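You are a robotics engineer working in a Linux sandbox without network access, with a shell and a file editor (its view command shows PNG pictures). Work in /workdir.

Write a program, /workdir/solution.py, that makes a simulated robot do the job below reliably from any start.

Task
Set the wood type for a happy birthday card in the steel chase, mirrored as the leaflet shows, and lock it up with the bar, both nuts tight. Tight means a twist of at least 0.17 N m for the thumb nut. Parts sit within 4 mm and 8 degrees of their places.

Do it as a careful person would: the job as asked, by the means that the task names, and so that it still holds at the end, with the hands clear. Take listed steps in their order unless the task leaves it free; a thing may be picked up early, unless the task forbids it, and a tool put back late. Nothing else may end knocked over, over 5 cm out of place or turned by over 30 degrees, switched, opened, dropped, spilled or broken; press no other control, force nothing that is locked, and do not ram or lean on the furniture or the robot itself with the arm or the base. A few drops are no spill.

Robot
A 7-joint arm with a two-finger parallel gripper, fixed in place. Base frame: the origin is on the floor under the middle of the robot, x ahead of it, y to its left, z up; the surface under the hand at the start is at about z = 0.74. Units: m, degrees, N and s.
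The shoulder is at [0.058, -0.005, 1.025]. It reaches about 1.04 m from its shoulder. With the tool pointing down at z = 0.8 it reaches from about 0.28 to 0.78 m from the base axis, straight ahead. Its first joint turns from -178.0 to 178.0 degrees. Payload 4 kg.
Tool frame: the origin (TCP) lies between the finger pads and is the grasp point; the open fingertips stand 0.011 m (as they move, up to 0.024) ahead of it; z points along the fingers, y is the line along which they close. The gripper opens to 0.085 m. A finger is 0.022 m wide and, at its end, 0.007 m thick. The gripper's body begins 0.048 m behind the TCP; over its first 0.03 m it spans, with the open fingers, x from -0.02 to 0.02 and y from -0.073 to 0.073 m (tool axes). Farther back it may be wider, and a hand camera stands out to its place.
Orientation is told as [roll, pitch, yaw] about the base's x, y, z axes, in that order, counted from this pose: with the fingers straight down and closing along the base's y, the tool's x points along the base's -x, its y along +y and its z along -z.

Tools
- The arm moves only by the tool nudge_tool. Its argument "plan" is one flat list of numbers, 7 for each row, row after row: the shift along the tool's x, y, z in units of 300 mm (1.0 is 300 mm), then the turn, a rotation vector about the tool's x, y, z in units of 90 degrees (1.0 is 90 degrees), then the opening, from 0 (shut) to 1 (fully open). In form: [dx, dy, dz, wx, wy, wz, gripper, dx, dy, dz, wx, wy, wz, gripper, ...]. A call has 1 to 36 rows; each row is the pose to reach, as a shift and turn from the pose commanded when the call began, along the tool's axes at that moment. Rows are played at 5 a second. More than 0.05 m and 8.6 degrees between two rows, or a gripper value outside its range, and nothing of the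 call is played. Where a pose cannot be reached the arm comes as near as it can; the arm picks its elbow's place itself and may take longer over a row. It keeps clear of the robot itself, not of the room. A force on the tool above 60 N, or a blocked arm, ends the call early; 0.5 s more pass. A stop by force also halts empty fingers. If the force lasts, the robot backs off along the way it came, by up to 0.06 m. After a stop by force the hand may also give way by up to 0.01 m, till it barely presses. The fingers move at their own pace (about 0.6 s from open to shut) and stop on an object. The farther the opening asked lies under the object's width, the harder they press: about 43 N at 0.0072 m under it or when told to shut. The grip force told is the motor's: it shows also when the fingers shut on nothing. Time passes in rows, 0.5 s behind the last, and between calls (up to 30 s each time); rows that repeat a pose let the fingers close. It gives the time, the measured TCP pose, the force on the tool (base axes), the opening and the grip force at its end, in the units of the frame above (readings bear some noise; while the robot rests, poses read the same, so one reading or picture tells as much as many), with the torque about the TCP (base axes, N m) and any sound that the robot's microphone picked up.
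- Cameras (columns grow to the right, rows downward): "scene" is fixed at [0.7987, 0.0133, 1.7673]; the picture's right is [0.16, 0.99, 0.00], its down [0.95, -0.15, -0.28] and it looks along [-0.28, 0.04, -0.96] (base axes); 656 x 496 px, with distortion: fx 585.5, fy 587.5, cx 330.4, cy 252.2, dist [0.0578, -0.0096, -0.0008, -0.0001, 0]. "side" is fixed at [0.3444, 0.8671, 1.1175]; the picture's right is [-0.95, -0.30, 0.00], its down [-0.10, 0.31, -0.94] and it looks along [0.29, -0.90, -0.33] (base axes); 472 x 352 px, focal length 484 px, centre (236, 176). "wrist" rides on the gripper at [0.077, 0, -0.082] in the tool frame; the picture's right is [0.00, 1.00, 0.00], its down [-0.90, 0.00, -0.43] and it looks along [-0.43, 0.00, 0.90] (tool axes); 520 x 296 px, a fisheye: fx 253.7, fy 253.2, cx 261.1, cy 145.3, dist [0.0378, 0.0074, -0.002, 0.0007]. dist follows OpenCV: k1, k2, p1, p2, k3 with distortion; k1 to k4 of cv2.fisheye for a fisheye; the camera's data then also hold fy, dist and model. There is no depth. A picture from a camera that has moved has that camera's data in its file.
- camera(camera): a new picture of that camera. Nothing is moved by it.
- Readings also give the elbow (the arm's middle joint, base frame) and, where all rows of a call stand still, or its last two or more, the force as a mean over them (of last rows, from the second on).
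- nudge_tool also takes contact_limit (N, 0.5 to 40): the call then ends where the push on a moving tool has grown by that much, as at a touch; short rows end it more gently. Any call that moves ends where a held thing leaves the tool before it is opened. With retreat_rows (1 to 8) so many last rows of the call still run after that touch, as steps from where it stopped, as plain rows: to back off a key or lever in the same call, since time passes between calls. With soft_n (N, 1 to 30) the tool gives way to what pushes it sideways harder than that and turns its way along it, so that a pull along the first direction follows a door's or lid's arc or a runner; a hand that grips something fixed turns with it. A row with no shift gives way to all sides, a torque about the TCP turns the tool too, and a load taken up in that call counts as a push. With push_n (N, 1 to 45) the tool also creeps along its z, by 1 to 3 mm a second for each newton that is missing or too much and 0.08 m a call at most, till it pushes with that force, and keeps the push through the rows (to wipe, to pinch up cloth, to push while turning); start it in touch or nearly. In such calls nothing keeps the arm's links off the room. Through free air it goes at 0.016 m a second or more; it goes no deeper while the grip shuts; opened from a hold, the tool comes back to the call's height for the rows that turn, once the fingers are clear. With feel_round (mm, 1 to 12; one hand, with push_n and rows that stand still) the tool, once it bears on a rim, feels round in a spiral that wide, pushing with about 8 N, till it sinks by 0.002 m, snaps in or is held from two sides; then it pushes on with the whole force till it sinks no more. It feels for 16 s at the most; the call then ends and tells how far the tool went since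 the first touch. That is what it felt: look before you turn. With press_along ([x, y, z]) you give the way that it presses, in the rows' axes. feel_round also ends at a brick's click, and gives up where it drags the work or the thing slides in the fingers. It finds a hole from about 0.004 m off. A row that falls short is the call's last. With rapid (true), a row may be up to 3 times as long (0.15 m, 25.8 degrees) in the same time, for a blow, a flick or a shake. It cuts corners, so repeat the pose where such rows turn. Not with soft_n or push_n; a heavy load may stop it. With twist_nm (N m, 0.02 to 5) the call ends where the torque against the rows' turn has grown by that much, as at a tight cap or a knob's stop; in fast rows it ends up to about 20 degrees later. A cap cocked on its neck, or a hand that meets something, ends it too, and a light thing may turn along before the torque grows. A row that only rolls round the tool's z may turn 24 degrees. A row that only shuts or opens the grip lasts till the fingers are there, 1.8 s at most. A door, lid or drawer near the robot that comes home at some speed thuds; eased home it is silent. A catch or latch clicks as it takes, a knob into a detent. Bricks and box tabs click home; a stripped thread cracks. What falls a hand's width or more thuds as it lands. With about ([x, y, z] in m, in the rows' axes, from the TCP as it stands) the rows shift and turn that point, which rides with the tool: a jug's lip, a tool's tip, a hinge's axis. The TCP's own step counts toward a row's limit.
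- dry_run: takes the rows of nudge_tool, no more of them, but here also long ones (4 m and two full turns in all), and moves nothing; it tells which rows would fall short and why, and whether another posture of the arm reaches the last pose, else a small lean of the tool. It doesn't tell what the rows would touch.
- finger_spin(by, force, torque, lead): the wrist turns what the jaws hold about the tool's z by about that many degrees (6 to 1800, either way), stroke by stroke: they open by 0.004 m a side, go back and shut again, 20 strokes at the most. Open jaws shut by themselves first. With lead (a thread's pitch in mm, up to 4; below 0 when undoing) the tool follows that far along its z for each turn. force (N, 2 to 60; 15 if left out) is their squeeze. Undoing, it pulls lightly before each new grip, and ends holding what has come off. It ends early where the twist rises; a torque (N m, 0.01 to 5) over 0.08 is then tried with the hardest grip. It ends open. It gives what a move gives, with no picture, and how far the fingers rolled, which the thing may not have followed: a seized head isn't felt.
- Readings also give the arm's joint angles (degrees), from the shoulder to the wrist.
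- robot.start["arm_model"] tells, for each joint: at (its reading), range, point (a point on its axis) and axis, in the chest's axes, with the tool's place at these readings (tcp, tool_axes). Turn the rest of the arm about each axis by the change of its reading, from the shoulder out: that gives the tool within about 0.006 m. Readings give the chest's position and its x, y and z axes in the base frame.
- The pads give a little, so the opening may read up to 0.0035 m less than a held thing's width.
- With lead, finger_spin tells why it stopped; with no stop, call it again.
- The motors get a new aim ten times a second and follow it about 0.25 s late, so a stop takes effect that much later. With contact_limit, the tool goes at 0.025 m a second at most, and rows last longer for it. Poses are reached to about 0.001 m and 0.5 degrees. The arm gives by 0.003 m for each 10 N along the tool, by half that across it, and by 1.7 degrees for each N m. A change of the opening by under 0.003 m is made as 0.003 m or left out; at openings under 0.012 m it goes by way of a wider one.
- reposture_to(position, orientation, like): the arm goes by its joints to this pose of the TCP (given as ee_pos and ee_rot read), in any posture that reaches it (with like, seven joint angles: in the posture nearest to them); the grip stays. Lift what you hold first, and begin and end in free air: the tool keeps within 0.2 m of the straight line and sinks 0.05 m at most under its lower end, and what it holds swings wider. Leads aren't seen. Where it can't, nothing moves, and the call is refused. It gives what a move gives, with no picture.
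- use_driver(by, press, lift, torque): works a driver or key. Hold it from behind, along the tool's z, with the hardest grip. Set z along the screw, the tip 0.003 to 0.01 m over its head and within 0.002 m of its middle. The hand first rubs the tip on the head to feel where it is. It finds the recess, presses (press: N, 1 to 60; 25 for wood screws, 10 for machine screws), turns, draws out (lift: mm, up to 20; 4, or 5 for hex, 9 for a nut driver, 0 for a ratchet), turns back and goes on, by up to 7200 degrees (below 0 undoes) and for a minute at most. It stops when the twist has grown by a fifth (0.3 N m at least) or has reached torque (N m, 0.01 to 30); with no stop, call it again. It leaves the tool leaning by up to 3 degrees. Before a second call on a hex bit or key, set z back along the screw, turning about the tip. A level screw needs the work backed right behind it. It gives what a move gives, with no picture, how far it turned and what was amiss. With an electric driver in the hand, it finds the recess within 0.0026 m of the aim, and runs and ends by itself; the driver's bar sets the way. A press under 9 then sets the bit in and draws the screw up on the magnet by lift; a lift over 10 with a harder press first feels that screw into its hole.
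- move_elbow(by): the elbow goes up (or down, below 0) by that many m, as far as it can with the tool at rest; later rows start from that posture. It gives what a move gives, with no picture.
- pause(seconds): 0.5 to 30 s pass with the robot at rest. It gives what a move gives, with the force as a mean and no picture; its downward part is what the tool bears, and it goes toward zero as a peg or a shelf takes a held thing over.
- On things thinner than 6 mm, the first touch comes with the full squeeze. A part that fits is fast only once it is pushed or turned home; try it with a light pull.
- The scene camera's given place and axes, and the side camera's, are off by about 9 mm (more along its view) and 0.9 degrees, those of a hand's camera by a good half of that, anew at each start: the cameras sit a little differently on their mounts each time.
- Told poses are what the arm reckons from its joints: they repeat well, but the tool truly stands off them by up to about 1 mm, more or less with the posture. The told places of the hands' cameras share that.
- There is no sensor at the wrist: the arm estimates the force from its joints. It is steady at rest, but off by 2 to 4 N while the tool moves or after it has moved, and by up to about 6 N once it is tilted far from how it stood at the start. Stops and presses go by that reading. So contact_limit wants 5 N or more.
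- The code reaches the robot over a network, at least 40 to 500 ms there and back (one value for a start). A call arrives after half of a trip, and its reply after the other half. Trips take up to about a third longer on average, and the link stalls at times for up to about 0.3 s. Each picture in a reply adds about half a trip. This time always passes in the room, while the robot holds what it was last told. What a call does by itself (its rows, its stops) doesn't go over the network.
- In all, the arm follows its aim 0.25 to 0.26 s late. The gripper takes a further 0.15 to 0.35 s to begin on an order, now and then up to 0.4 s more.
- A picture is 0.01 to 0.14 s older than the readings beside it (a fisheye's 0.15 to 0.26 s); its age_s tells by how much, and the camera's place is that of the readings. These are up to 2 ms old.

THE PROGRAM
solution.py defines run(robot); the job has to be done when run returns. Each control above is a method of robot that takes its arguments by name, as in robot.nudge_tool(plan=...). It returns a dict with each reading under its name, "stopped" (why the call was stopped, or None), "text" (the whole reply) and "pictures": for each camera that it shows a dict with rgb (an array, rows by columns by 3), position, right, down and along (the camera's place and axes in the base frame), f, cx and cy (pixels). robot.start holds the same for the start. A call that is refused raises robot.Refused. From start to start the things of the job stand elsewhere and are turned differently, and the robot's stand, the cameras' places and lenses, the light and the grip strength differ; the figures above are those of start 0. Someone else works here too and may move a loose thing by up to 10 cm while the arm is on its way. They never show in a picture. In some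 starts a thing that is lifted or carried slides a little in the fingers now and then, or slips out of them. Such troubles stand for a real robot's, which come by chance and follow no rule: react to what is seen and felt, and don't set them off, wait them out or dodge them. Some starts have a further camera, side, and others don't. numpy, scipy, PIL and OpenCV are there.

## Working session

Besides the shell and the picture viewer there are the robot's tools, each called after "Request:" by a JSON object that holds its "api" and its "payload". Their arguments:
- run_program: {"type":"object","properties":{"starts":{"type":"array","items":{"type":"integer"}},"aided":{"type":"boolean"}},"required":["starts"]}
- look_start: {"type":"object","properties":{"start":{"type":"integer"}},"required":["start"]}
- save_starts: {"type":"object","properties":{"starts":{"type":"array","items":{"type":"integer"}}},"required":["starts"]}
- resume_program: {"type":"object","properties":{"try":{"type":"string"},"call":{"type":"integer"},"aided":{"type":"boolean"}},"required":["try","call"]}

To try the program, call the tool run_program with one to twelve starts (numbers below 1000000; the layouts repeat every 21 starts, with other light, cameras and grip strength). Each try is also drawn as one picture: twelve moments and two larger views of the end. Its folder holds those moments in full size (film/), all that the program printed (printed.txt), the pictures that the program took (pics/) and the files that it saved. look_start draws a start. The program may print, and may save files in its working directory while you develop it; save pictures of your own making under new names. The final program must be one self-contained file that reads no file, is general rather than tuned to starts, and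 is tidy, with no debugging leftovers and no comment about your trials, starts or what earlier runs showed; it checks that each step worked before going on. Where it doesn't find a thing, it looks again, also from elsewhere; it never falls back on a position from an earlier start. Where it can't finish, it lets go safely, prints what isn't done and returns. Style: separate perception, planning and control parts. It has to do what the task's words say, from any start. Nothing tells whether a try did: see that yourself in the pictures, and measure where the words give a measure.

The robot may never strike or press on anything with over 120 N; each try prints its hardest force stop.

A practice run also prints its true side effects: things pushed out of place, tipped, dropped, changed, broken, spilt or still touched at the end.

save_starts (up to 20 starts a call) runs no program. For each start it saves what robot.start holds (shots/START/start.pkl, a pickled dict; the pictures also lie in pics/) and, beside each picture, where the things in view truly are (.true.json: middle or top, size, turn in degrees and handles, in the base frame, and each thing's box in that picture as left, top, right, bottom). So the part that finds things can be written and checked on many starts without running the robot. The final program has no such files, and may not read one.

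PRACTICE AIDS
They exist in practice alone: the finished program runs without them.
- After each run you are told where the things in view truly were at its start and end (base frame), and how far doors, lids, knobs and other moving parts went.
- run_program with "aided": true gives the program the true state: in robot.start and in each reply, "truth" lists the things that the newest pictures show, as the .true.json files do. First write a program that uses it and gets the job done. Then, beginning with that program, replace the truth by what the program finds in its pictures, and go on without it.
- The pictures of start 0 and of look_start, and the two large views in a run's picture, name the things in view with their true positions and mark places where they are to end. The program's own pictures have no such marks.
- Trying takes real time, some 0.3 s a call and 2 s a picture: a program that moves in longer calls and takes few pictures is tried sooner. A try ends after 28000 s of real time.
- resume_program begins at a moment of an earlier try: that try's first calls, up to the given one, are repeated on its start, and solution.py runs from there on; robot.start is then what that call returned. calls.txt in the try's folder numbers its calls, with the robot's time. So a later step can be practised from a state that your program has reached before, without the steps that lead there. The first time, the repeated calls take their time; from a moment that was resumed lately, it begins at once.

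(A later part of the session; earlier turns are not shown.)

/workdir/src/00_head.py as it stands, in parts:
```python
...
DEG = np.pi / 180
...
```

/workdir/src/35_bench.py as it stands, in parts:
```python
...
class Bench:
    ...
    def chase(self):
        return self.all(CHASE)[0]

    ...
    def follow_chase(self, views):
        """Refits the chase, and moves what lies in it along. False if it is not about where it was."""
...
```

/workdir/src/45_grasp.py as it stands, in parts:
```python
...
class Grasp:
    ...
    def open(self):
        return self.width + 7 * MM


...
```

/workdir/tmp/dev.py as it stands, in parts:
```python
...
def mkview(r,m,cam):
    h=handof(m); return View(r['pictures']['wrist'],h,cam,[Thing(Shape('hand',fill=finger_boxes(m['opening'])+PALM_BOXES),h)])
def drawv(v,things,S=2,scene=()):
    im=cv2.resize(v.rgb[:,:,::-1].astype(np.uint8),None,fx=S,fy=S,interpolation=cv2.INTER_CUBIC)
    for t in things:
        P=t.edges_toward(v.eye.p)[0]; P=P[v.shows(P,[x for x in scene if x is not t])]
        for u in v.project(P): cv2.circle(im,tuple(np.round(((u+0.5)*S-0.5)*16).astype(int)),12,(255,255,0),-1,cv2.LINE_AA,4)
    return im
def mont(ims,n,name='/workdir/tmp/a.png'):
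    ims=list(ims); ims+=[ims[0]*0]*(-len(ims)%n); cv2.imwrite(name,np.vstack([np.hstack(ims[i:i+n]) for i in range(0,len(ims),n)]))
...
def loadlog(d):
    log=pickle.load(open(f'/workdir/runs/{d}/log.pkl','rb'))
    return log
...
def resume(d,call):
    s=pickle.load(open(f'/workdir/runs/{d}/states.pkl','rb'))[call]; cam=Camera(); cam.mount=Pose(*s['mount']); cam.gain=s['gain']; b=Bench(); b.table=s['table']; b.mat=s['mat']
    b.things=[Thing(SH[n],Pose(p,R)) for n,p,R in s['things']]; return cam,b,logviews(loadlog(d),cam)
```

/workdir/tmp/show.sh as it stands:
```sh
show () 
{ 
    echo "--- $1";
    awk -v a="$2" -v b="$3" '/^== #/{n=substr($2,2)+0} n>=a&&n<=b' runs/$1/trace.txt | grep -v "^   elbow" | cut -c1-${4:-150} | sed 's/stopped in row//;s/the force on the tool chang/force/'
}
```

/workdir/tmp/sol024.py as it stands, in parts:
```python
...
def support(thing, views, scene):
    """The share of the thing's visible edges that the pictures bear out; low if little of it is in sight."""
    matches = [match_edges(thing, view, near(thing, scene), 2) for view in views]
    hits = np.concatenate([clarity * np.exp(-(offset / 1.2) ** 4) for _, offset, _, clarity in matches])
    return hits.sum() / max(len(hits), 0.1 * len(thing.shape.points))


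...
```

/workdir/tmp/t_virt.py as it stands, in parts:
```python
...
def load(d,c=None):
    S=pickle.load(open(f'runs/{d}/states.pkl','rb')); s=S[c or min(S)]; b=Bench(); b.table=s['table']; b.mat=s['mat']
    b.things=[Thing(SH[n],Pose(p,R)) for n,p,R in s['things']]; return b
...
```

```bash
cd /workdir; cat > tmp/t1.py <<'E'
exec(open('/workdir/tmp/dev.py').read())
d,a,b=sys.argv[1],int(sys.argv[2]),int(sys.argv[3])
log=loadlog(d)
for i in range(a,b):
    n,k,r=log[i]
    if 'ee_pos' in r: print(i,n,len(k.get('plan',[]))//7,{x:y for x,y in k.items() if x!='plan'},np.round(np.array(r['ee_pos'])*1e3,1),r['ee_rot'],'op',r['opening'],'F',r['wrist_force'],r['gripper_force'],r['stopped'],[l for l in r['text'].split('\n') if 'sound' in l or 'heard' in l])
    else: print(i,n)
E
timeout 300 python -u tmp/t1.py 034_start55 1374 1382;  timeout 300 python -u tmp/t1.py 034_start52 1196 1204; timeout 300 python -u tmp/t1.py 034_start52 1107 1114
```

```text
1374 camera
1375 nudge_tool 18 {} [674.1 241.7 820.3] [26.7, -5.1, -82.1] op 0.0311 F [-2.4, 0.2, 1.3] 0.0 None []
1376 camera
1377 nudge_tool 11 {'contact_limit': 8} [673.2 241.2 773.7] [26.9, -5.6, -76.7] op 0.0311 F [-1.5, 0.3, 1.6] 0.1 None []
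1378 nudge_tool 3 {} [672.7 242.1 775.1] [27.0, -5.5, -76.5] op 0.0 F [-2.6, 1.4, 4.4] 14.4 None []
1379 nudge_tool 3 {} [673.8 241.  773.6] [27.0, -5.5, -76.5] op 0.0308 F [-1.7, 0.6, 1.5] 0.1 None []
1380 nudge_tool 6 {} [673.9 241.6 820.2] [27.0, -5.4, -76.5] op 0.0308 F [-1.9, -0.2, 1.5] 0.1 None []
1381 nudge_tool 6 {} [725.8 207.9 882. ] [8.1, 0.9, -75.0] op 0.0851 F [-1.3, 0.1, 0.8] 0.0 None []
1196 camera
1197 nudge_tool 11 {} [638.8 167.5 811.6] [0.1, 0.1, -90.2] op 0.0313 F [0.8, -0.3, -3.1] 0.1 None []
1198 move_elbow 0 {'by': 0.027933106111990152} [639.  167.5 812. ] [0.1, 0.1, -90.2] op 0.0313 F [1.7, 0.4, -1.6] 0.0 None []
1199 camera
1200 nudge_tool 10 {'contact_limit': 8} [638.7 167.4 769.1] [0.1, 0.1, -90.2] op 0.0313 F [2.3, 2.4, -0.8] 0.0 None []
1201 nudge_tool 3 {} [638.6 167.4 769.1] [0.1, 0.1, -90.2] op 0.0 F [2.2, 2.4, -0.9] 16.5 None []
1202 nudge_tool 3 {} [638.7 167.4 769.1] [0.1, 0.1, -90.2] op 0.0309 F [2.2, 2.3, -0.8] 0.0 None []
1203 nudge_tool 5 {} [638.9 167.5 811.9] [0.1, 0.1, -90.2] op 0.0309 F [1.3, 0.2, -1.1] 0.1 None []
1107 camera
1108 nudge_tool 17 {} [678.6 160.1 819.2] [20.2, -3.5, -80.7] op 0.0309 F [-0.4, 0.8, -1.2] 0.2 None []
1109 camera
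1110 nudge_tool 11 {'contact_limit': 8} [678.9 158.8 773.2] [20.3, -3.3, -74.9] op 0.0309 F [0.1, 1.2, -0.5] 0.1 None []
1111 nudge_tool 3 {} [679.3 159.1 775.4] [20.5, -3.4, -74.9] op 0.0 F [0.3, -0.1, 1.3] 11.4 None []
1112 nudge_tool 3 {} [678.8 158.7 773.4] [20.5, -3.4, -74.9] op 0.0309 F [0.2, 0.5, -1.4] 0.0 None []
1113 nudge_tool 6 {} [678.5 158.7 819. ] [20.5, -3.4, -74.9] op 0.0309 F [0.2, -0.2, -2.8] 0.2 None []
```

```bash
cd /workdir; cat > tmp/t2.py <<'E'
exec(open('/workdir/tmp/dev.py').read())
ims=[]
for d,calls in [('034_start52',(1109,1115,1199,1205)),('034_start55',(1376,1382))]:
    log=loadlog(d)
    for c in calls:
        while log[c][0]!='camera': c+=1
        im=cv2.imdecode(log[c][2]['pictures']['wrist']['rgb'],1)[:,:,::-1].copy(); cv2.putText(im,d[-2:]+' #%d'%c,(5,20),0,0.6,(255,255,255),2); ims.append(im)
    del log
mont(ims,2)
E
timeout 300 python -u tmp/t2.py
```

```text
(no output)
```

View /workdir/tmp/a.png

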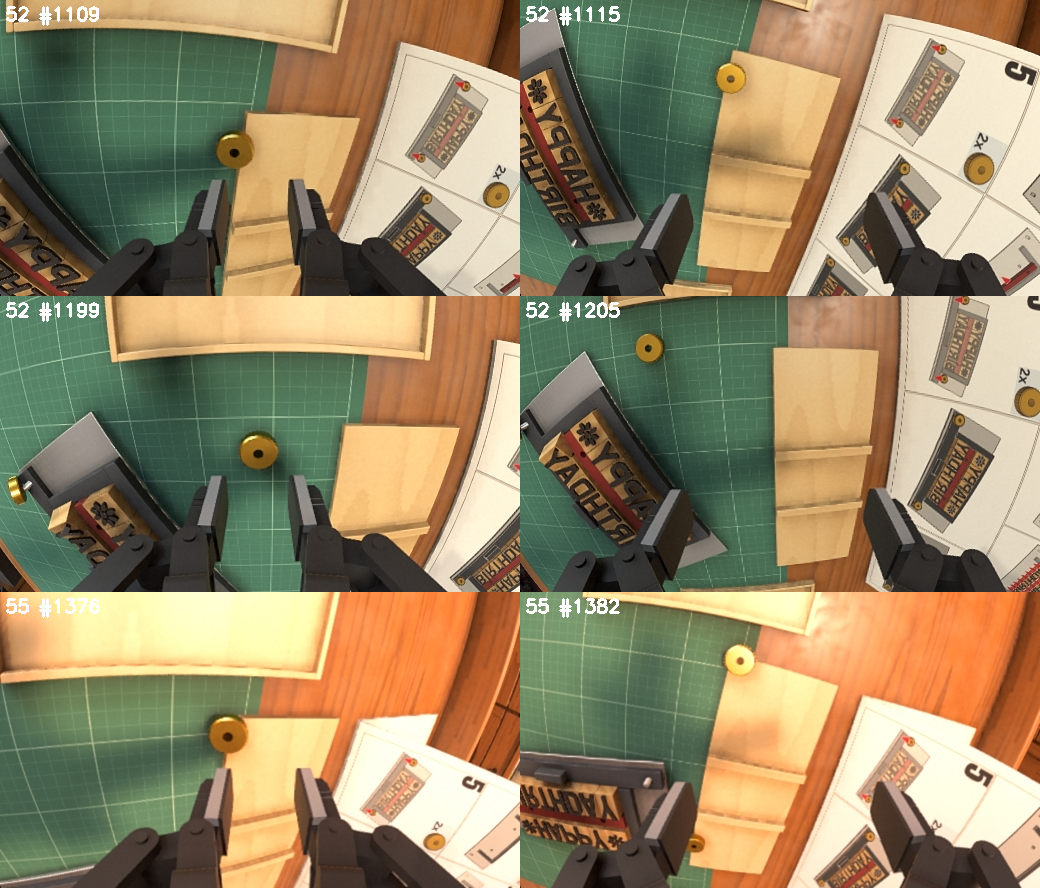

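```bash
cd /workdir; for r in 025 026 027 033 034; do for d in runs/${r}_start*; do echo -n "$d: "; grep "picked at" $d/trace.txt | grep "w 24.0" | awk '{printf "(%s %s %s sl %s) ", $4,$5,$6,$10}' | cut -c1-200; echo; done; done; grep -h "confirm board" runs/027_*/trace.txt runs/033_*/trace.txt runs/034_*/trace.txt | head -20
```

```text
runs/025_start23: (646.3 -153.1 745.4 sl 0) 

runs/026_start23: (646.5 -153.3 745.4 sl 0) 

runs/027_start24: (697.6 -200.3 744.8 sl 0) (691.2 76.6 749.2 sl 28) (680.6 -177.7 744.8 sl 0) (558.2 -163.7 754.8 sl 19) 

runs/027_start25: (666.9 -212.4 750.2 sl 0) (662.6 17.9 750.2 sl 0) 

runs/027_start27: (655.2 109.4 750.9 sl 0) (638.4 -120.0 750.9 sl 0) 

runs/027_start28: (709.8 221.5 751.2 sl 0) (701.7 -8.4 751.1 sl 0) (710.9 221.5 751.1 sl 0) 

runs/027_start31: (706.0 -92.3 747.3 sl 20) (687.5 160.0 746.7 sl 22) 

runs/027_start34: (684.8 244.8 750.9 sl 28) (699.4 2.8 751.3 sl 0) 

runs/027_start35: (711.4 -77.9 750.6 sl 0) (715.7 164.9 750.6 sl 0) 

runs/027_start36: (717.3 65.1 750.4 sl 0) (735.0 -192.7 747.7 sl 22) (572.8 -165.9 754.9 sl 27) (563.9 -197.1 744.3 sl 0) 

runs/033_start51: (706.6 -163.4 750.4 sl 0) 

runs/033_start53: (699.8 223.9 751.0 sl 0) (684.4 -40.5 746.9 sl 12) 

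runs/033_start60: (583.3 -165.1 750.5 sl 0) (583.5 65.0 750.5 sl 0) 

runs/033_start61: (668.0 164.5 750.8 sl 0) (620.4 3.8 744.8 sl 0) 

runs/034_start43: (663.6 236.6 751.2 sl 0) (523.8 209.5 751.1 sl 0) (516.6 209.7 751.2 sl 0) (690.7 -46.5 745.2 sl 0) 

runs/034_start44: 
runs/034_start46: (666.0 -211.8 750.9 sl 0) (437.9 -91.7 773.9 sl 0) (661.7 18.3 750.9 sl 0) 

runs/034_start49: (709.9 221.1 751.1 sl 0) (703.1 -8.5 751.1 sl 0) (592.1 -23.5 750.9 sl 0) (593.5 -22.8 750.9 sl 0) 

runs/034_start52: (707.3 -94.2 746.5 sl 18) (699.8 162.0 751.3 sl 0) (588.6 192.9 745.3 sl 0) (401.0 153.9 745.3 sl 0) (398.7 85.6 745.3 sl 0) (437.3 37.9 745.3 sl 0) (629.1 119.0 745.3 sl 0) 

runs/034_start55: (700.1 2.1 750.6 sl 0) (682.5 34.9 750.6 sl 0) (656.3 34.3 750.8 sl 0) (698.8 250.1 750.7 sl 0) (509.9 209.8 744.8 sl 0) 

   confirm board True 0.71 moved 5.1 -0.3 -0.1 -0.0 0.0 -0.0 
   confirm board True 0.59 moved 4.3 0.4 -0.0 -0.0 -0.0 0.1 
   confirm board True 0.60 moved 4.2 0.3 0.1 -0.1 0.0 0.0 
   confirm board True 0.67 moved 5.2 0.1 -0.1 -0.0 0.0 -0.0 
   confirm board True 0.57 moved -0.2 0.4 -0.1 -0.0 -0.0 0.0 
   confirm board True 0.59 moved -0.2 0.2 -0.1 -0.0 0.0 0.0 
   confirm board True 0.50 moved 0.0 -0.4 -0.1 0.0 -0.0 0.1 
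   confirm board True 0.53 moved 0.0 -0.5 -0.1 0.1 -0.0 0.1 
   confirm board True 0.60 moved 0.1 -0.3 -0.0 -0.0 -0.0 0.0 
   confirm board True 0.68 moved -0.5 -0.4 -0.0 -0.0 0.0 0.1 
   confirm board True 0.58 moved 0.1 -0.0 0.0 -0.0 -0.0 0.0 
   confirm board True 0.61 moved 4.9 0.2 -0.1 -0.1 -0.0 0.1 
   confirm board True 0.60 moved 4.8 0.0 -0.1 -0.1 -0.0 0.0 
   confirm board True 0.72 moved 5.0 0.1 -0.1 -0.1 0.0 0.1 
   confirm board True 0.72 moved 4.9 0.1 -0.1 -0.1 0.0 0.1 
   confirm board True 0.55 moved 0.2 -0.2 -0.0 0.0 -0.0 -0.0 
   confirm board True 0.69 moved 5.1 -0.7 -0.1 0.0 -0.1 -0.1 
```

```bash
cd /workdir; cat > tmp/t3.py <<'E'
exec(open('/workdir/tmp/dev.py').read())
log=loadlog('034_start52')
last={}
for i,(n,k,r) in enumerate(log):
    if i<700: continue
    for t in r.get('truth',[]):
        if t['name'].endswith(' Y') or ' Y' in t['name']:
            c=np.array(t['centre']); key=round(c[0],2)>0, t['name']
            z=(t['name'],round(c[2],3))
            if c[2]>0.7605 and z not in last: last[z]=i; print(i,t['name'],c,t.get('tilt'),t.get('yaw'))
E
timeout 300 python -u tmp/t3.py | head; . tmp/show.sh; show 034_start52 1000 1072 150
```

```text
--- 034_start52
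== #1033 t2294 B in the bottom row
   confirm B True 0.84 moved 0.4 -0.4 -0.0 0.0 -0.0 0.6 slot -114.2 26.0 23.2 -0.0 -0.0 39.0
   #1039 picked at 506.0 93.1 781.1 side 0 slant 0 w 34.0 open 34.0 grasp 2.0 0.0 36.3 tilt 0 j -0.4 37.1 -17.7 101.4 15.4 43.6 128.8
   in hand: ('-0.6 -0.1 0.5 0.2 0.2 -0.6', '0.74')
   chase True 0.87 0.1 0.0 0.0 -0.0 -0.0 0.0
   #1043 move  at 8.1 -1.6 12.4 0.1 0.0 -0.2 F 0.2 0.8 -1.2
   #1044 move  at 1.0 0.7 4.0 0.1 0.0 -0.2 F 0.3 1.8 -0.5
   #1045 move  at 0.5 0.6 4.3 0.1 -0.1 -0.2 F 1.1 1.7 -0.5
   chase True 0.86 -0.1 0.1 0.0 -0.0 -0.0 -0.0
   confirm B True 0.63 moved 0.4 -2.3 -0.0 0.0 -0.0 -0.1 slot 2.3 -0.6 0.0 0.0 -0.0 -0.1
   chase True 0.81 -0.4 -0.1 -0.1 0.0 0.0 0.1
== #1054 t2340 the bar
   confirm bar True 0.85 moved 0.2 0.2 -0.0 -0.0 -0.0 0.1 
   #1059 picked at 771.8 50.0 764.4 side 0 slant 0 w 38.8 open 40.1 grasp 0.0 4.3 32.1 tilt 7 j 11.7 63.5 22.1 46.8 -21.2 65.5 5.4
   in hand: ('0.3 -0.0 -0.1 -0.0 -0.9 0.1', '0.83')
   chase True 0.97 0.3 -0.3 0.0 0.0 0.0 0.1
   #1062 move  at -0.1 -0.1 18.6 0.1 -0.0 -0.2 F 1.5 -0.1 -4.7
   #1063 move  at -0.2 0.6 0.2 0.1 -0.0 -0.1 F -0.2 1.7 -1.6
   chase True 0.91 0.2 0.3 0.0 0.0 0.0 -0.1
   confirm bar True 0.86 moved -0.1 -0.4 -0.0 -0.0 -0.0 -0.0 slot 0.3 -0.3 -0.0 -0.0 -0.0 -0.0
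   chase True 0.86 -0.2 -0.0 -0.0 -0.0 -0.0 0.1
== #1072 t2375 the left nut
   confirm nut True 0.81 moved -0.8 -1.9 0.0 0.0 0.0 5.3 
   #1077 picked at 707.3 -94.2 746.5 side 0 slant 18 w 24.0 open 24.8 grasp 0.0 0.0 30.1 tilt 0 j -25.4 65.1 -22.4 50.9 2.6 67.8 115.7
   in hand: ('-0.1 -0.0 -0.3 0.1 0.1 -0.0', '0.85')
   chase True 0.95 0.5 -0.1 -0.0 0.0 0.0 -0.0
   #1080 move  at -0.3 -0.0 12.4 0.1 -0.2 -60.1 F 0.8 3.3 -3.8
   #1081 move STOP  4: force at -0.0 0.8 8.2 0.2 -0.1 -60.1 F 0.5 1.8 -0.7
   #1082 felt way down -0.8 -0.8 2.3 -0.4 -0.3 -59.7 ol's z of: [180.0, -290.0] | the tool went since the first touch: [-0.0018, 0.0, -0.0054] | chest
   #1083 move STOP  4: the held thing left the too at 0.0 0.5 33.6 -0.0 0.1 -60.3 F 0.4 2.6 -1.3
  !! TROUBLE #1083  4: the held thing left the tool; the commanded pose is now the measured one
  recover #1083 
   chase True 0.81 0.3 0.4 0.1 -0.0 -0.0 -0.4
   adopt [] ['1.18', '0.56', '0.55'] doubt ['nut']
   examined nut 419.8 138.7 765.5 5 -> []
   missing ['nut']
   chase True 0.85 -0.0 -0.1 0.0 -0.0 -0.0 0.1
```

```bash
cd /workdir; cat > tmp/t2.py <<'E'
exec(open('/workdir/tmp/dev.py').read())
ims=[]
d=sys.argv[1]
log=loadlog(d)
for c in map(int,sys.argv[2:]):
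    while log[c][0]!='camera': c+=1
    im=cv2.imdecode(log[c][2]['pictures']['wrist']['rgb'],1)[:,:,::-1].copy(); cv2.putText(im,d[-2:]+' #%d'%c,(5,20),0,0.6,(255,255,255),2); ims.append(im)
mont(ims,2 if len(ims)<7 else 3)
E
timeout 300 python -u tmp/t2.py 034_start52 1050 1052 1061 1071 1079 1086 1088 1090 1094; python - <<'E'
import pickle
log=pickle.load(open('/workdir/runs/034_start52/log.pkl','rb'))
for c in (1050,1052,1054,1061,1071,1079,1086,1088):
    print(c,log[c][0],[(t['name'],t['centre'],t.get('tilt')) for t in log[c][2].get('truth',[]) if 'Y' in t['name'] or 'chase' in t['name']])
E
```

```text
1050 camera [('type chase', [0.519, 0.05, 0.751], 0)]
1052 camera [('type chase', [0.519, 0.05, 0.751], 0)]
1054 camera [('type chase', [0.519, 0.05, 0.751], 0)]
1061 camera [('type chase', [0.519, 0.05, 0.751], 0)]
1071 nudge_tool [('type chase', [0.519, 0.05, 0.751], 0)]
1079 camera [('type chase', [0.519, 0.05, 0.751], 0)]
1086 nudge_tool [('type chase', [0.52, 0.051, 0.751], 0)]
1088 nudge_tool [('type chase', [0.52, 0.051, 0.751], 0)]
```

View /workdir/tmp/a.png

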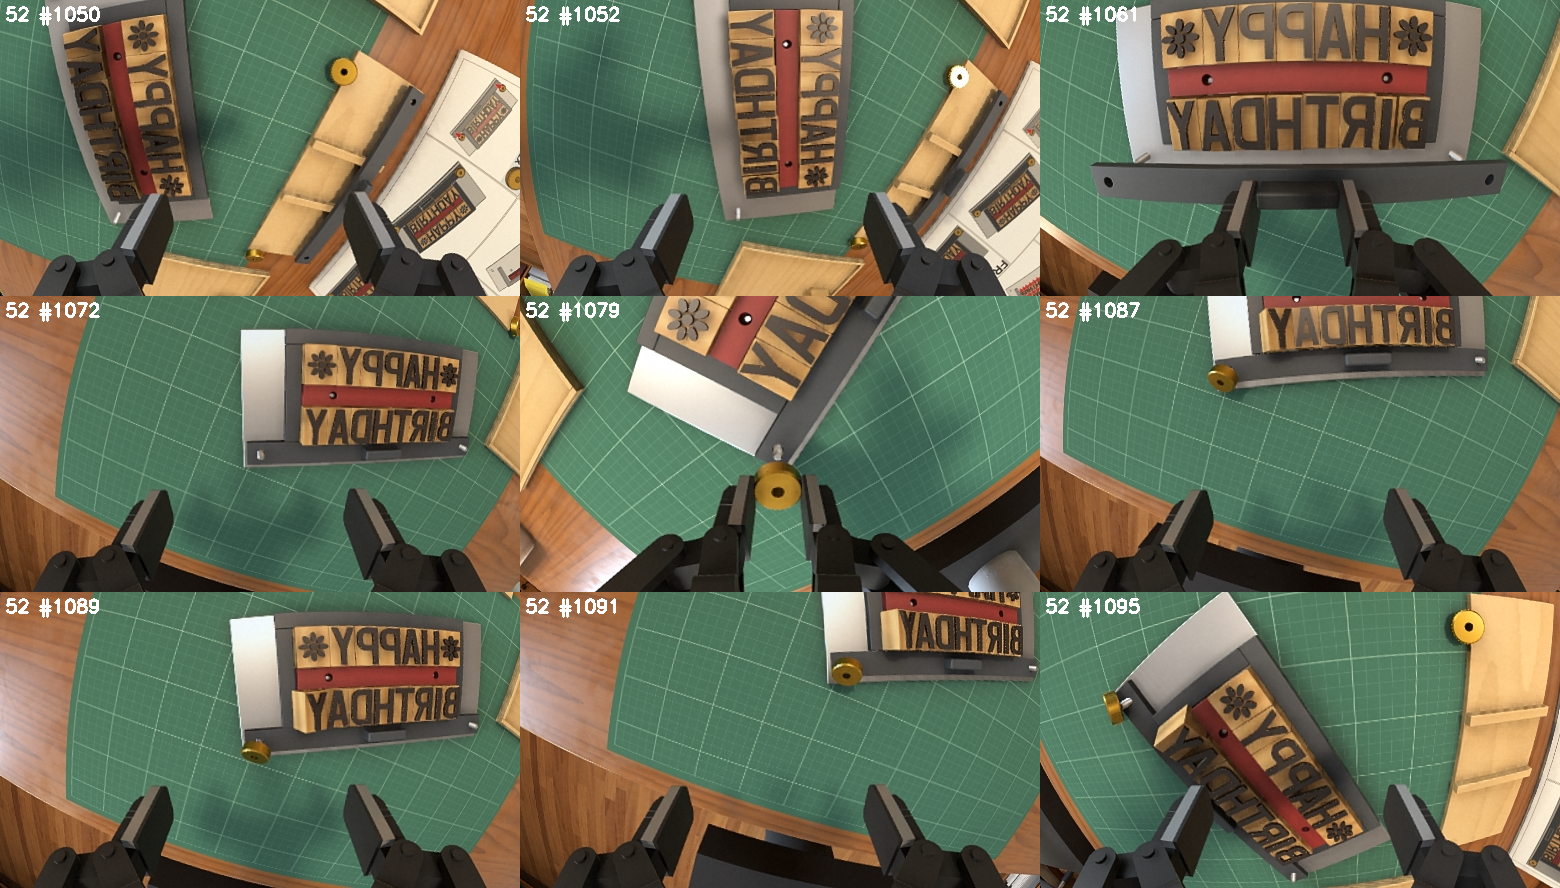

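```bash
cd /workdir; timeout 300 python -u tmp/t2.py 034_start52 1097 1099 1101 1103 1222 1226; timeout 300 python -u tmp/t1.py 034_start52 1079 1086 | cut -c1-220; python - <<'E'
import pickle
log=pickle.load(open('/workdir/runs/034_start52/log.pkl','rb'))
print(log[1082][2]['text'][-900:])
E
```

```text
1079 camera
1080 nudge_tool 7 {'contact_limit': 10} [424.8 137.6 796. ] [0.1, -0.1, 145.1] op 0.0248 F [3.3, 0.7, -3.8] 21.8 None []
1081 nudge_tool 7 {'contact_limit': 6} [425.6 137.6 791.8] [0.0, -0.1, 145.1] op 0.0248 F [1.8, 0.3, -0.7] 21.7 stopped in row 4: the force on the tool changed by as much as was asked; the commanded pose now lies on the 
1082 nudge_tool 3 {'push_n': 6, 'feel_round': 2} [424.2 137.7 785.9] [0.4, -0.5, 145.5] op 0.0241 F [-1.1, 2.4, 3.5] 22.1 None []
1083 nudge_tool 4 {} [425.5 137.3 817.2] [-0.1, -0.4, 144.9] op 0.0 F [2.5, 0.7, -1.3] 17.9 stopped in row 4: the held thing left the tool; the commanded pose is now the measured one []
1084 nudge_tool 3 {} [425.6 137.2 817.2] [-0.1, -0.4, 144.9] op 0.0 F [2.9, 0.7, -1.6] 17.6 None []
1085 nudge_tool 3 {} [425.6 137.3 817.2] [-0.1, -0.4, 144.9] op 0.0 F [2.8, 0.7, -1.6] 17.6 None []
time_s: 2416.6
ee_pos: [0.4242, 0.1377, 0.7859]
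ee_rot: [0.4, -0.5, 145.5]
wrist_force: [-1.1, 2.4, 3.5]
mean force: [1.38, 0.85, 4.66]
moment: [-0.24, 0.22, -0.22]
opening: 0.0241
gripper_force: 22.1
joint angles: [34.6, 35.6, 19.9, 116.7, -22.3, 31.9, -33.5]
elbow: [0.2669, 0.1349, 1.3648]
joints allow a turn about the tool's z of: [180.0, -290.0]
the tool went since the first touch: [-0.0018, 0.0, -0.0054]
chest position: [-0.0001, 0.0003, 1.0247]
chest axes: [[1.0, 0.0, 0.0001], [0.0, 1.0, 0.0], [-0.0001, 0.0, 1.0]]
```

View /workdir/tmp/a.png

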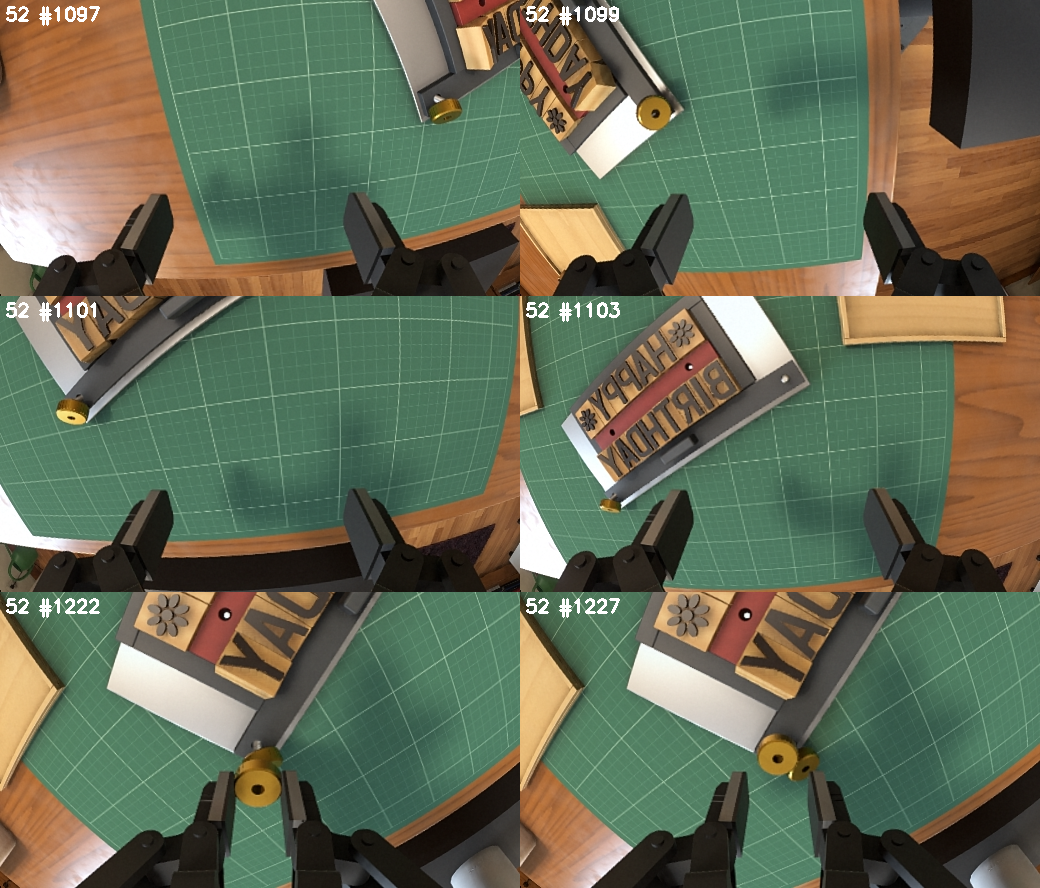

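```bash
cd /workdir; grep -B1 -A2 "felt way down" runs/0[12][0-9]_*/trace.txt runs/03*/trace.txt | cut -c1-150 | sed 's/runs\///;s/\/trace.txt//;s/stopped in row//;s/the force on the tool chang/force/' | cut -c1-125 | head -70; echo; for d in runs/02[2-9]_* runs/03*; do awk '/^== #/{nut=($0~/nut/)} nut&&/move STOP.*force/{printf "%s/%s/%s ", $(NF-9),$(NF-8),$(NF-7)}' $d/trace.txt; done
```

```text
026_start23-   #421 move STOP  5: force at 1.6 -0.9 9.5 -0.3 -0.0 0.2 F 1.4 -0.9 1.6
026_start23:   #422 felt way down -0.7 -3.1 5.8 -0.3 0.1 0.2 [-0.0001, -0.0, 1.0247] | chest axes: [[1.0, 0.0, 0.0], [0.0, 1.
026_start23-   confirm nut True 0.61 moved -2.5 1.1 0.0 -0.0 0.0 -0.0 slot -1.0 -2.5 6.0 -0.0 -0.0 -0.0
026_start23-== #425 t755 the right nut
--
027_start24-   #567 move STOP  5: force at -0.0 0.0 9.4 -0.0 0.1 -0.4 F -1.2 -0.3 1.1
027_start24:   #568 felt way down 0.7 3.3 8.7 0.0 0.2 -0.9  [120.0, -330.0] | the tool went since the first touch: [0.0034, -
027_start24-   in hand: ('-0.3 0.1 -0.0 0.0 0.8 0.0', '0.85')
027_start24-   chase True 0.49 -1.4 0.7 0.0 0.0 -0.0 0.6
--
027_start24-   #572 move STOP  4: force at 1.4 -0.7 9.0 0.0 -0.2 0.4 F -0.3 -0.5 0.8
027_start24:   #573 felt way down 2.1 2.3 8.8 0.0 -0.2 -0.3 l's z of: [120.0, -320.0] | the tool went since the first touch: 
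027_start24-   in hand: ('-0.0 -0.0 0.1 -0.0 0.5 0.0', '0.87')
027_start24-   chase True 0.51 1.0 0.3 0.0 0.0 -0.0 -0.6
--
027_start24-   #577 move STOP  4: force at 1.8 -1.3 8.6 -0.1 0.0 0.7 F -0.2 -0.1 0.2
027_start24:   #578 felt way down 1.4 1.8 8.6 0.1 0.4 -0.2 z of: [120.0, -320.0] | the tool went since the first touch: [0.00
027_start24-   in hand: ('-0.0 -0.0 0.1 -0.0 0.5 0.0', '0.88')
027_start24-   chase True 0.65 1.6 0.4 0.0 -0.0 0.0 -0.7
--
027_start24-   #582 move STOP  5: force at 1.8 -2.4 8.7 -0.1 0.1 0.5 F -0.4 -0.7 0.7
027_start24:   #583 felt way down 0.6 -6.7 4.7 -0.3 -0.6 0.7 [-0.0001, -0.0, 1.0247] | chest axes: [[1.0, 0.0, 0.0], [0.0, 1.
027_start24-   chase True 0.55 0.5 -1.6 0.0 -0.0 0.0 -0.2
027_start24-   confirm nut False 0.15 moved 0.0 0.0 0.0 0.0 0.0 0.0 slot 0.0 -0.0 6.0 0.0 0.0 -0.0
--
027_start31-   #672 move STOP  4: force at -0.0 -0.0 9.9 -0.1 -0.1 0.1 F 0.6 1.1 0.9
027_start31:   #673 felt way down 0.6 4.4 6.2 0.5 0.3 0.2 on: [-0.0, 0.0, 1.0249] | chest axes: [[1.0, 0.0, 0.0], [0.0, 1.0, 
027_start31-   chase True 0.88 0.9 1.3 -0.0 -0.0 -0.0 1.8
027_start31-   confirm nut True 0.76 moved -0.3 0.4 0.0 0.0 -0.0 0.1 slot -0.5 -0.1 6.0 0.0 0.0 0.1
--
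027_start36-   #490 move STOP  6: force at -0.2 0.5 8.4 -0.1 -0.0 30.2 F 0.6 -0.2 0.7
027_start36:   #491 felt way down -2.5 2.3 6.1 -0.1 -0.2 29.0 ol's z of: [110.0, -330.0] | the tool went since the first touc
027_start36-   chase True 0.64 1.2 0.5 -0.0 0.0 -0.0 -0.6
027_start36-   confirm nut False 0.20 moved 0.0 0.0 0.0 0.0 0.0 0.0 slot 0.0 0.0 6.0 0.0 0.0 30.0
--
027_start36-   #523 move STOP  5: force at 1.1 -0.3 9.4 0.1 -0.0 -0.2 F -0.1 -0.6 1.0
027_start36:   #524 felt way down 6.8 1.3 3.9 -0.3 -0.0 0.4 n: [-0.0, -0.0, 1.0247] | chest axes: [[1.0, 0.0, 0.0], [0.0, 1.0
027_start36-   chase True 0.64 0.8 0.4 0.0 -0.0 0.0 -0.5
027_start36-   confirm nut False 0.08 moved 0.0 0.0 0.0 0.0 0.0 0.0 slot 0.0 0.0 6.0 0.0 -0.0 0.0
--
030_start45-   #790 move STOP  5: force at 1.6 0.0 9.5 0.1 -0.0 59.8 F -0.5 0.4 -1.5
030_start45:   #791 felt way down -0.6 -0.6 -0.3 -0.0 -0.1 60.0 : [0.0001, 0.0, 1.0248] | chest axes: [[1.0, 0.0, 0.0], [0.0,
030_start45-   in hand: ('0.1 0.0 0.1 -0.0 0.3 0.0', '0.81')
030_start45-   chase True 0.91 -0.2 0.1 0.0 -0.0 0.0 0.0
--
030_start45-   #803 move STOP  5: force at -0.2 1.1 8.9 -0.1 0.1 60.0 F -0.9 1.1 1.4
030_start45:   #804 felt way down 0.2 0.3 -0.3 0.1 -0.0 60.0 : [0.0001, 0.0, 1.0248] | chest axes: [[1.0, 0.0, 0.0], [0.0, 1.
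030_start45-  !! TROUBLE #804 it does not go down
030_start45-  recover #804 afresh
--
030_start45-   #901 move STOP  6: force at 0.3 0.3 7.8 0.1 0.1 59.7 F -0.3 2.1 -0.8
030_start45:   #902 felt way down 0.6 -0.8 -0.5 0.7 -0.2 60.3 s z of: [300.0, -150.0] | the tool went since the first touch: 
030_start45-  !! TROUBLE #902 it does not go down
030_start45-  recover #902 
--
030_start45-   #937 move STOP  5: force at 1.0 0.2 9.1 0.2 -0.1 60.1 F -0.6 0.8 1.7
030_start45:   #938 felt way down -0.9 -0.7 -0.3 -0.0 -0.2 59.9 : [0.0001, 0.0, 1.0248] | chest axes: [[1.0, 0.0, 0.0], [0.0,
030_start45-   in hand: ('-0.0 -0.0 0.1 -0.0 0.4 0.0', '0.77')
030_start45-   chase True 0.89 0.1 0.1 -0.0 -0.0 0.0 -0.0
--
030_start45-   #950 move STOP  5: force at 0.2 1.6 8.9 0.4 0.2 59.9 F -0.0 1.4 0.5
030_start45:   #951 felt way down -0.6 -0.4 -0.6 -0.1 -0.6 59.9 : [0.0001, 0.0, 1.0248] | chest axes: [[1.0, 0.0, 0.0], [0.0,
030_start45-  !! TROUBLE #951 it does not go down
030_start45-  recover #951 
--
030_start45-   #978 move STOP  5: force at 0.3 0.4 9.5 -0.2 0.3 59.8 F -0.3 0.5 0.5
030_start45:   #979 felt way down 0.1 -0.4 0.2 0.2 0.0 59.7 : [0.0001, 0.0, 1.0248] | chest axes: [[1.0, 0.0, 0.0], [0.0, 1.0
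030_start45-   in hand: ('0.0 -0.0 0.1 0.0 0.3 -0.0', '0.78')
030_start45-   chase True 0.89 -0.2 0.3 -0.0 -0.0 0.0 -0.0
--

0.4/0.1/5.9 -0.1/-0.1/6.9 0.1/0.1/5.8 0.8/0.1/9.1 -1.0/0.4/9.1 2.1/-0.4/9.4 -0.5/-0.9/8.8 -1.6/-0.2/9.6 0.1/1.2/9.4 0.0/-0.4/5.2 -0.2/0.2/7.4 -1.1/-1.1/10.2 -0.1/0.7/6.7 -0.1/0.1/5.5 0.0/-0.4/6.2 0.3/-0.5/5.7 -0.5/0.2/5.6 0.3/-0.1/6.2 -0.1/-0.3/8.5 0.5/-0.4/8.5 0.6/-0.2/8.6 -0.2/-1.2/8.5 -1.1/-0.2/5.8 -0.1/-0.1/6.9 -0.7/-0.2/6.7 -0.2/-0.1/5.7 1.6/-0.9/9.5 0.2/0.2/6.1 0.5/-0.8/7.2 -0.0/0.0/9.4 1.4/-0.7/9.0 1.8/-1.3/8.6 1.8/-2.4/8.7 -0.2/0.4/6.0 -0.2/0.3/5.6 -0.4/0.3/6.0 -0.3/-0.1/6.0 0.1/-0.0/5.8 -0.5/-0.4/5.7 0.3/0.4/6.9 -0.0/-0.0/9.9 0.2/-0.2/6.2 -0.7/-0.2/5.5 0.8/-0.3/5.9 -0.4/-0.1/5.8 0.4/0.4/6.4 -0.2/0.5/8.4 1.1/-0.3/9.4 -0.3/-0.3/5.4 -0.2/-0.1/6.2 0.9/0.3/5.1 0.1/-0.0/6.2 -0.5/0.1/5.9 -0.2/-0.0/5.4 1.6/0.0/9.5 -0.2/1.1/8.9 0.3/0.3/7.8 1.0/0.2/9.1 0.2/1.6/8.9 0.3/0.4/9.5 1.1/-0.3/9.3 0.2/1.5/8.9 0.5/0.2/8.4 0.1/1.2/8.7 0.1/0.3/8.3 -0.1/-0.0/5.9 -0.1/-0.2/5.5 -0.2/0.1/6.0 -0.2/0.4/5.7 0.3/-0.5/5.0 0.3/0.6/5.8 0.1/-0.3/6.0 -0.4/-0.1/5.6 0.2/-0.4/6.3 -0.3/-0.0/6.0 0.3/0.0/5.5 0.1/0.1/5.7 0.2/0.0/5.7 0.1/0.0/6.2 -0.3/0.2/5.9 -0.0/0.8/8.2 0.1/0.4/6.7 -135.4/178.6/-13.2 -0.2/0.3/6.7 105.2/-106.5/-13.3 0.2/0.3/5.9 
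```

```bash
cd /workdir; . tmp/show.sh; show 027_start24 555 590 110 | head -30; show 027_start36 478 530 110 | head -40; show 027_start31 660 672 110
```

```text
--- 027_start24
== #558 t870 the right nut
   confirm nut True 0.81 moved 0.1 -0.4 0.0 -0.0 0.0 4.2 slot 7.2 10.8 -2.6 -14.3 -15.5 -83.5
   #563 move  at 7.9 11.8 17.3 -14.2 -15.4 -83.5 F 0.3 -0.6 -2.6
   #563 picked at 558.2 -163.7 754.8 side 0 slant 19 w 24.0 open 24.8 grasp 0.0 0.0 29.1 tilt 0 j -16.0 58.2 -
   in hand: ('-0.2 0.0 -0.3 -0.0 -0.7 -0.0', '0.85')
   chase True 0.57 0.2 -0.2 -0.0 0.0 -0.0 0.6
   #566 move  at 0.3 0.2 12.9 -0.0 0.1 -0.4 F -1.5 -0.6 0.6
   #567 move STOP  5: force at -0.0 0.0 9.4 -0.0 0.1 -0.4 F -1.2 -0.3 1.1
   #568 felt way down 0.7 3.3 8.7 0.0 0.2 -0.9  [120.0, -330.0] | the tool went since the first touch: [0.0034
   in hand: ('-0.3 0.1 -0.0 0.0 0.8 0.0', '0.85')
   chase True 0.49 -1.4 0.7 0.0 0.0 -0.0 0.6
   #571 move  at 1.2 -0.6 10.2 0.0 -0.2 0.4 F -1.2 -0.1 0.5
   #572 move STOP  4: force at 1.4 -0.7 9.0 0.0 -0.2 0.4 F -0.3 -0.5 0.8
   #573 felt way down 2.1 2.3 8.8 0.0 -0.2 -0.3 l's z of: [120.0, -320.0] | the tool went since the first touc
   in hand: ('-0.0 -0.0 0.1 -0.0 0.5 0.0', '0.87')
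   chase True 0.51 1.0 0.3 0.0 0.0 -0.0 -0.6
   #576 move  at 1.8 -1.9 9.7 -0.1 0.0 0.7 F -0.4 -0.2 -0.1
   #577 move STOP  4: force at 1.8 -1.3 8.6 -0.1 0.0 0.7 F -0.2 -0.1 0.2
   #578 felt way down 1.4 1.8 8.6 0.1 0.4 -0.2 z of: [120.0, -320.0] | the tool went since the first touch: [0
   in hand: ('-0.0 -0.0 0.1 -0.0 0.5 0.0', '0.88')
   chase True 0.65 1.6 0.4 0.0 -0.0 0.0 -0.7
   #581 move  at 1.6 -2.1 11.0 -0.1 0.1 0.5 F 0.5 -0.8 0.3
   #582 move STOP  5: force at 1.8 -2.4 8.7 -0.1 0.1 0.5 F -0.4 -0.7 0.7
   #583 felt way down 0.6 -6.7 4.7 -0.3 -0.6 0.7 [-0.0001, -0.0, 1.0247] | chest axes: [[1.0, 0.0, 0.0], [0.0,
   chase True 0.55 0.5 -1.6 0.0 -0.0 0.0 -0.2
   confirm nut False 0.15 moved 0.0 0.0 0.0 0.0 0.0 0.0 slot 0.0 -0.0 6.0 0.0 0.0 -0.0
  !! TROUBLE #586 it does not sit in its place
  recover #586 
   adopt [('nut', 0, '20', '541.5 -156.0 763.4')] ['1.34']
--- 027_start36
== #479 t739 the right nut
   confirm nut True 0.72 moved 0.9 0.2 0.0 -0.0 -0.0 -11.8 
   #486 picked at 735.0 -192.7 747.7 side 0 slant 22 w 24.0 open 25.1 grasp -1.5 2.6 29.0 tilt 7 j -28.5 68.8 
   in hand: ('-0.4 -0.2 0.1 -0.1 0.7 -0.0', '0.75')
   chase True 0.58 2.5 -0.3 -0.0 0.0 -0.0 -0.0
   #489 move  at -0.4 0.1 12.4 -0.1 -0.0 30.2 F -0.0 -0.2 0.4
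   #490 move STOP  6: force at -0.2 0.5 8.4 -0.1 -0.0 30.2 F 0.6 -0.2 0.7
   #491 felt way down -2.5 2.3 6.1 -0.1 -0.2 29.0 ol's z of: [110.0, -330.0] | the tool went since the first t
   chase True 0.64 1.2 0.5 -0.0 0.0 -0.0 -0.6
   confirm nut False 0.20 moved 0.0 0.0 0.0 0.0 0.0 0.0 slot 0.0 0.0 6.0 0.0 0.0 30.0
  !! TROUBLE #494 it does not sit in its place
  recover #494 
   chase True 0.56 0.3 -1.0 0.1 -0.0 0.0 -0.1
   adopt [('nut', 0, '46', '566.3 -168.8 757.9')] ['1.29']
   missing []
== #501 t789 the right nut
   confirm nut True 0.80 moved -0.3 0.0 0.0 0.0 0.0 -0.5 slot 1.2 3.6 1.8 -38.2 -31.4 -77.0
  !! TROUBLE #507 the grip missed
  recover #507 
   missing []
== #514 t819 the right nut
   confirm nut True 0.80 moved 0.1 0.3 0.0 -0.0 -0.0 1.6 slot -1.5 11.7 -2.1 -21.8 -19.6 -77.7
   #519 picked at 572.8 -165.9 754.9 side 0 slant 27 w 24.0 open 24.8 grasp -9.6 0.0 28.7 tilt 22 j -4.1 51.8 
   in hand: ('0.2 0.4 0.0 0.1 -0.3 0.1', '0.68')
   chase True 0.69 -1.6 0.0 0.0 -0.0 -0.0 0.4
   #522 move  at 0.3 0.0 12.4 0.1 -0.0 -0.2 F 0.1 0.8 1.4
   #523 move STOP  5: force at 1.1 -0.3 9.4 0.1 -0.0 -0.2 F -0.1 -0.6 1.0
   #524 felt way down 6.8 1.3 3.9 -0.3 -0.0 0.4 n: [-0.0, -0.0, 1.0247] | chest axes: [[1.0, 0.0, 0.0], [0.0, 
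   chase True 0.64 0.8 0.4 0.0 -0.0 0.0 -0.5
   confirm nut False 0.08 moved 0.0 0.0 0.0 0.0 0.0 0.0 slot 0.0 0.0 6.0 0.0 -0.0 0.0
  !! TROUBLE #527 it does not sit in its place
  recover #527 afresh
   adopt [('leaflet', 0, '0', '925.0 -86.6 866.7')] ['1.87', '1.46', '1.53', '1.23', '1.04']
   adopt [('chase', 0, '0', '601.2 -48.0 750.5')] ['1.49', '0.69', '0.80', '0.74', '0.67']
   adopt [('tray', 0, '0', '650.2 -324.8 744.9'), ('tray', 0, '0', '650.0 225.5 744.8')] ['1.93', '1.93']
   adopt [('board', 0, '0', '742.4 -49.6 746.3')] ['1.73', '0.86']
   confirm tray True 0.89 moved 0.1 -0.2 -0.1 -0.1 0.0 0.0 
   confirm board True 0.67 moved 5.2 0.1 -0.1 -0.0 0.0 -0.0 
   confirm tray True 0.84 moved 0.0 -0.1 -0.0 -0.1 0.0 0.1 
--- 027_start31
== #662 t1311 the right nut
   confirm nut True 0.84 moved -1.3 -0.7 0.0 0.0 -0.0 4.6 
   #668 picked at 687.5 160.0 746.7 side 0 slant 22 w 24.0 open 24.4 grasp 0.0 0.0 30.1 tilt 0 j 8.7 48.5 -12.
   in hand: ('-0.1 -1.4 -0.2 -0.0 -0.0 -0.0', '0.74')
   chase True 0.42 1.5 3.2 0.0 0.0 0.0 0.4
   #671 move  at 0.1 -0.5 13.4 -0.1 -0.1 0.2 F 0.1 1.0 0.3
   #672 move STOP  4: force at -0.0 -0.0 9.9 -0.1 -0.1 0.1 F 0.6 1.1 0.9
   #673 felt way down 0.6 4.4 6.2 0.5 0.3 0.2 on: [-0.0, 0.0, 1.0249] | chest axes: [[1.0, 0.0, 0.0], [0.0, 1.
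   chase True 0.88 0.9 1.3 -0.0 -0.0 -0.0 1.8
   confirm nut True 0.76 moved -0.3 0.4 0.0 0.0 -0.0 0.1 slot -0.5 -0.1 6.0 0.0 0.0 0.1
```

```bash
cd /workdir; cat > tmp/t4.py <<'E'
exec(open('/workdir/tmp/dev.py').read())
ims=[]
for d,s,c in [('027_start24',558,565),('027_start36',479,488),('027_start31',662,670),('034_start52',1072,1079)]:
    cam,b,V=resume(d,s); v=[x for x in V if x.call==c][0]
    t=[t for t in v.truth if 'chase' in t['name']][0]
    print(d,'model',b.chase.pose.p*1e3,b.chase.pose.yaw/DEG,'truth',t['centre'],t['yaw'])
    b.follow_chase([v]); print('  after',b.chase.pose.p*1e3,b.chase.pose.yaw/DEG,support(b.chase,[v],b.things))
    ims.append(drawv(v,[b.chase],2,b.things)[:500,150:900])
    del V
mont(ims,2)
E
timeout 300 python -u tmp/t4.py
```

```text
027_start24 model [597.49 -38.77 739.63] -91.70179068641951 truth [0.592, -0.04, 0.751] -92.0
  after [599.44 -37.42 739.63] -91.93079186814555 0.5709212296856793
027_start36 model [603.84 -48.07 739.36] -89.71106513525774 truth [0.601, -0.048, 0.751] -91.0
  after [601.01 -48.53 739.37] -90.70730927455782 0.6127382145693708
027_start31 model [514.74  46.8  738.13] -66.58059271036241 truth [0.519, 0.05, 0.751] -65.0
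  after [518.95  52.43 738.15] -64.50477631881466 0.7938889067442072
034_start52 model [518.36  50.02 740.22] -64.8901616100402 truth [0.519, 0.05, 0.751] -65.0
  after [518.8   49.97 740.21] -64.90904079644001 0.9415762716840097
```

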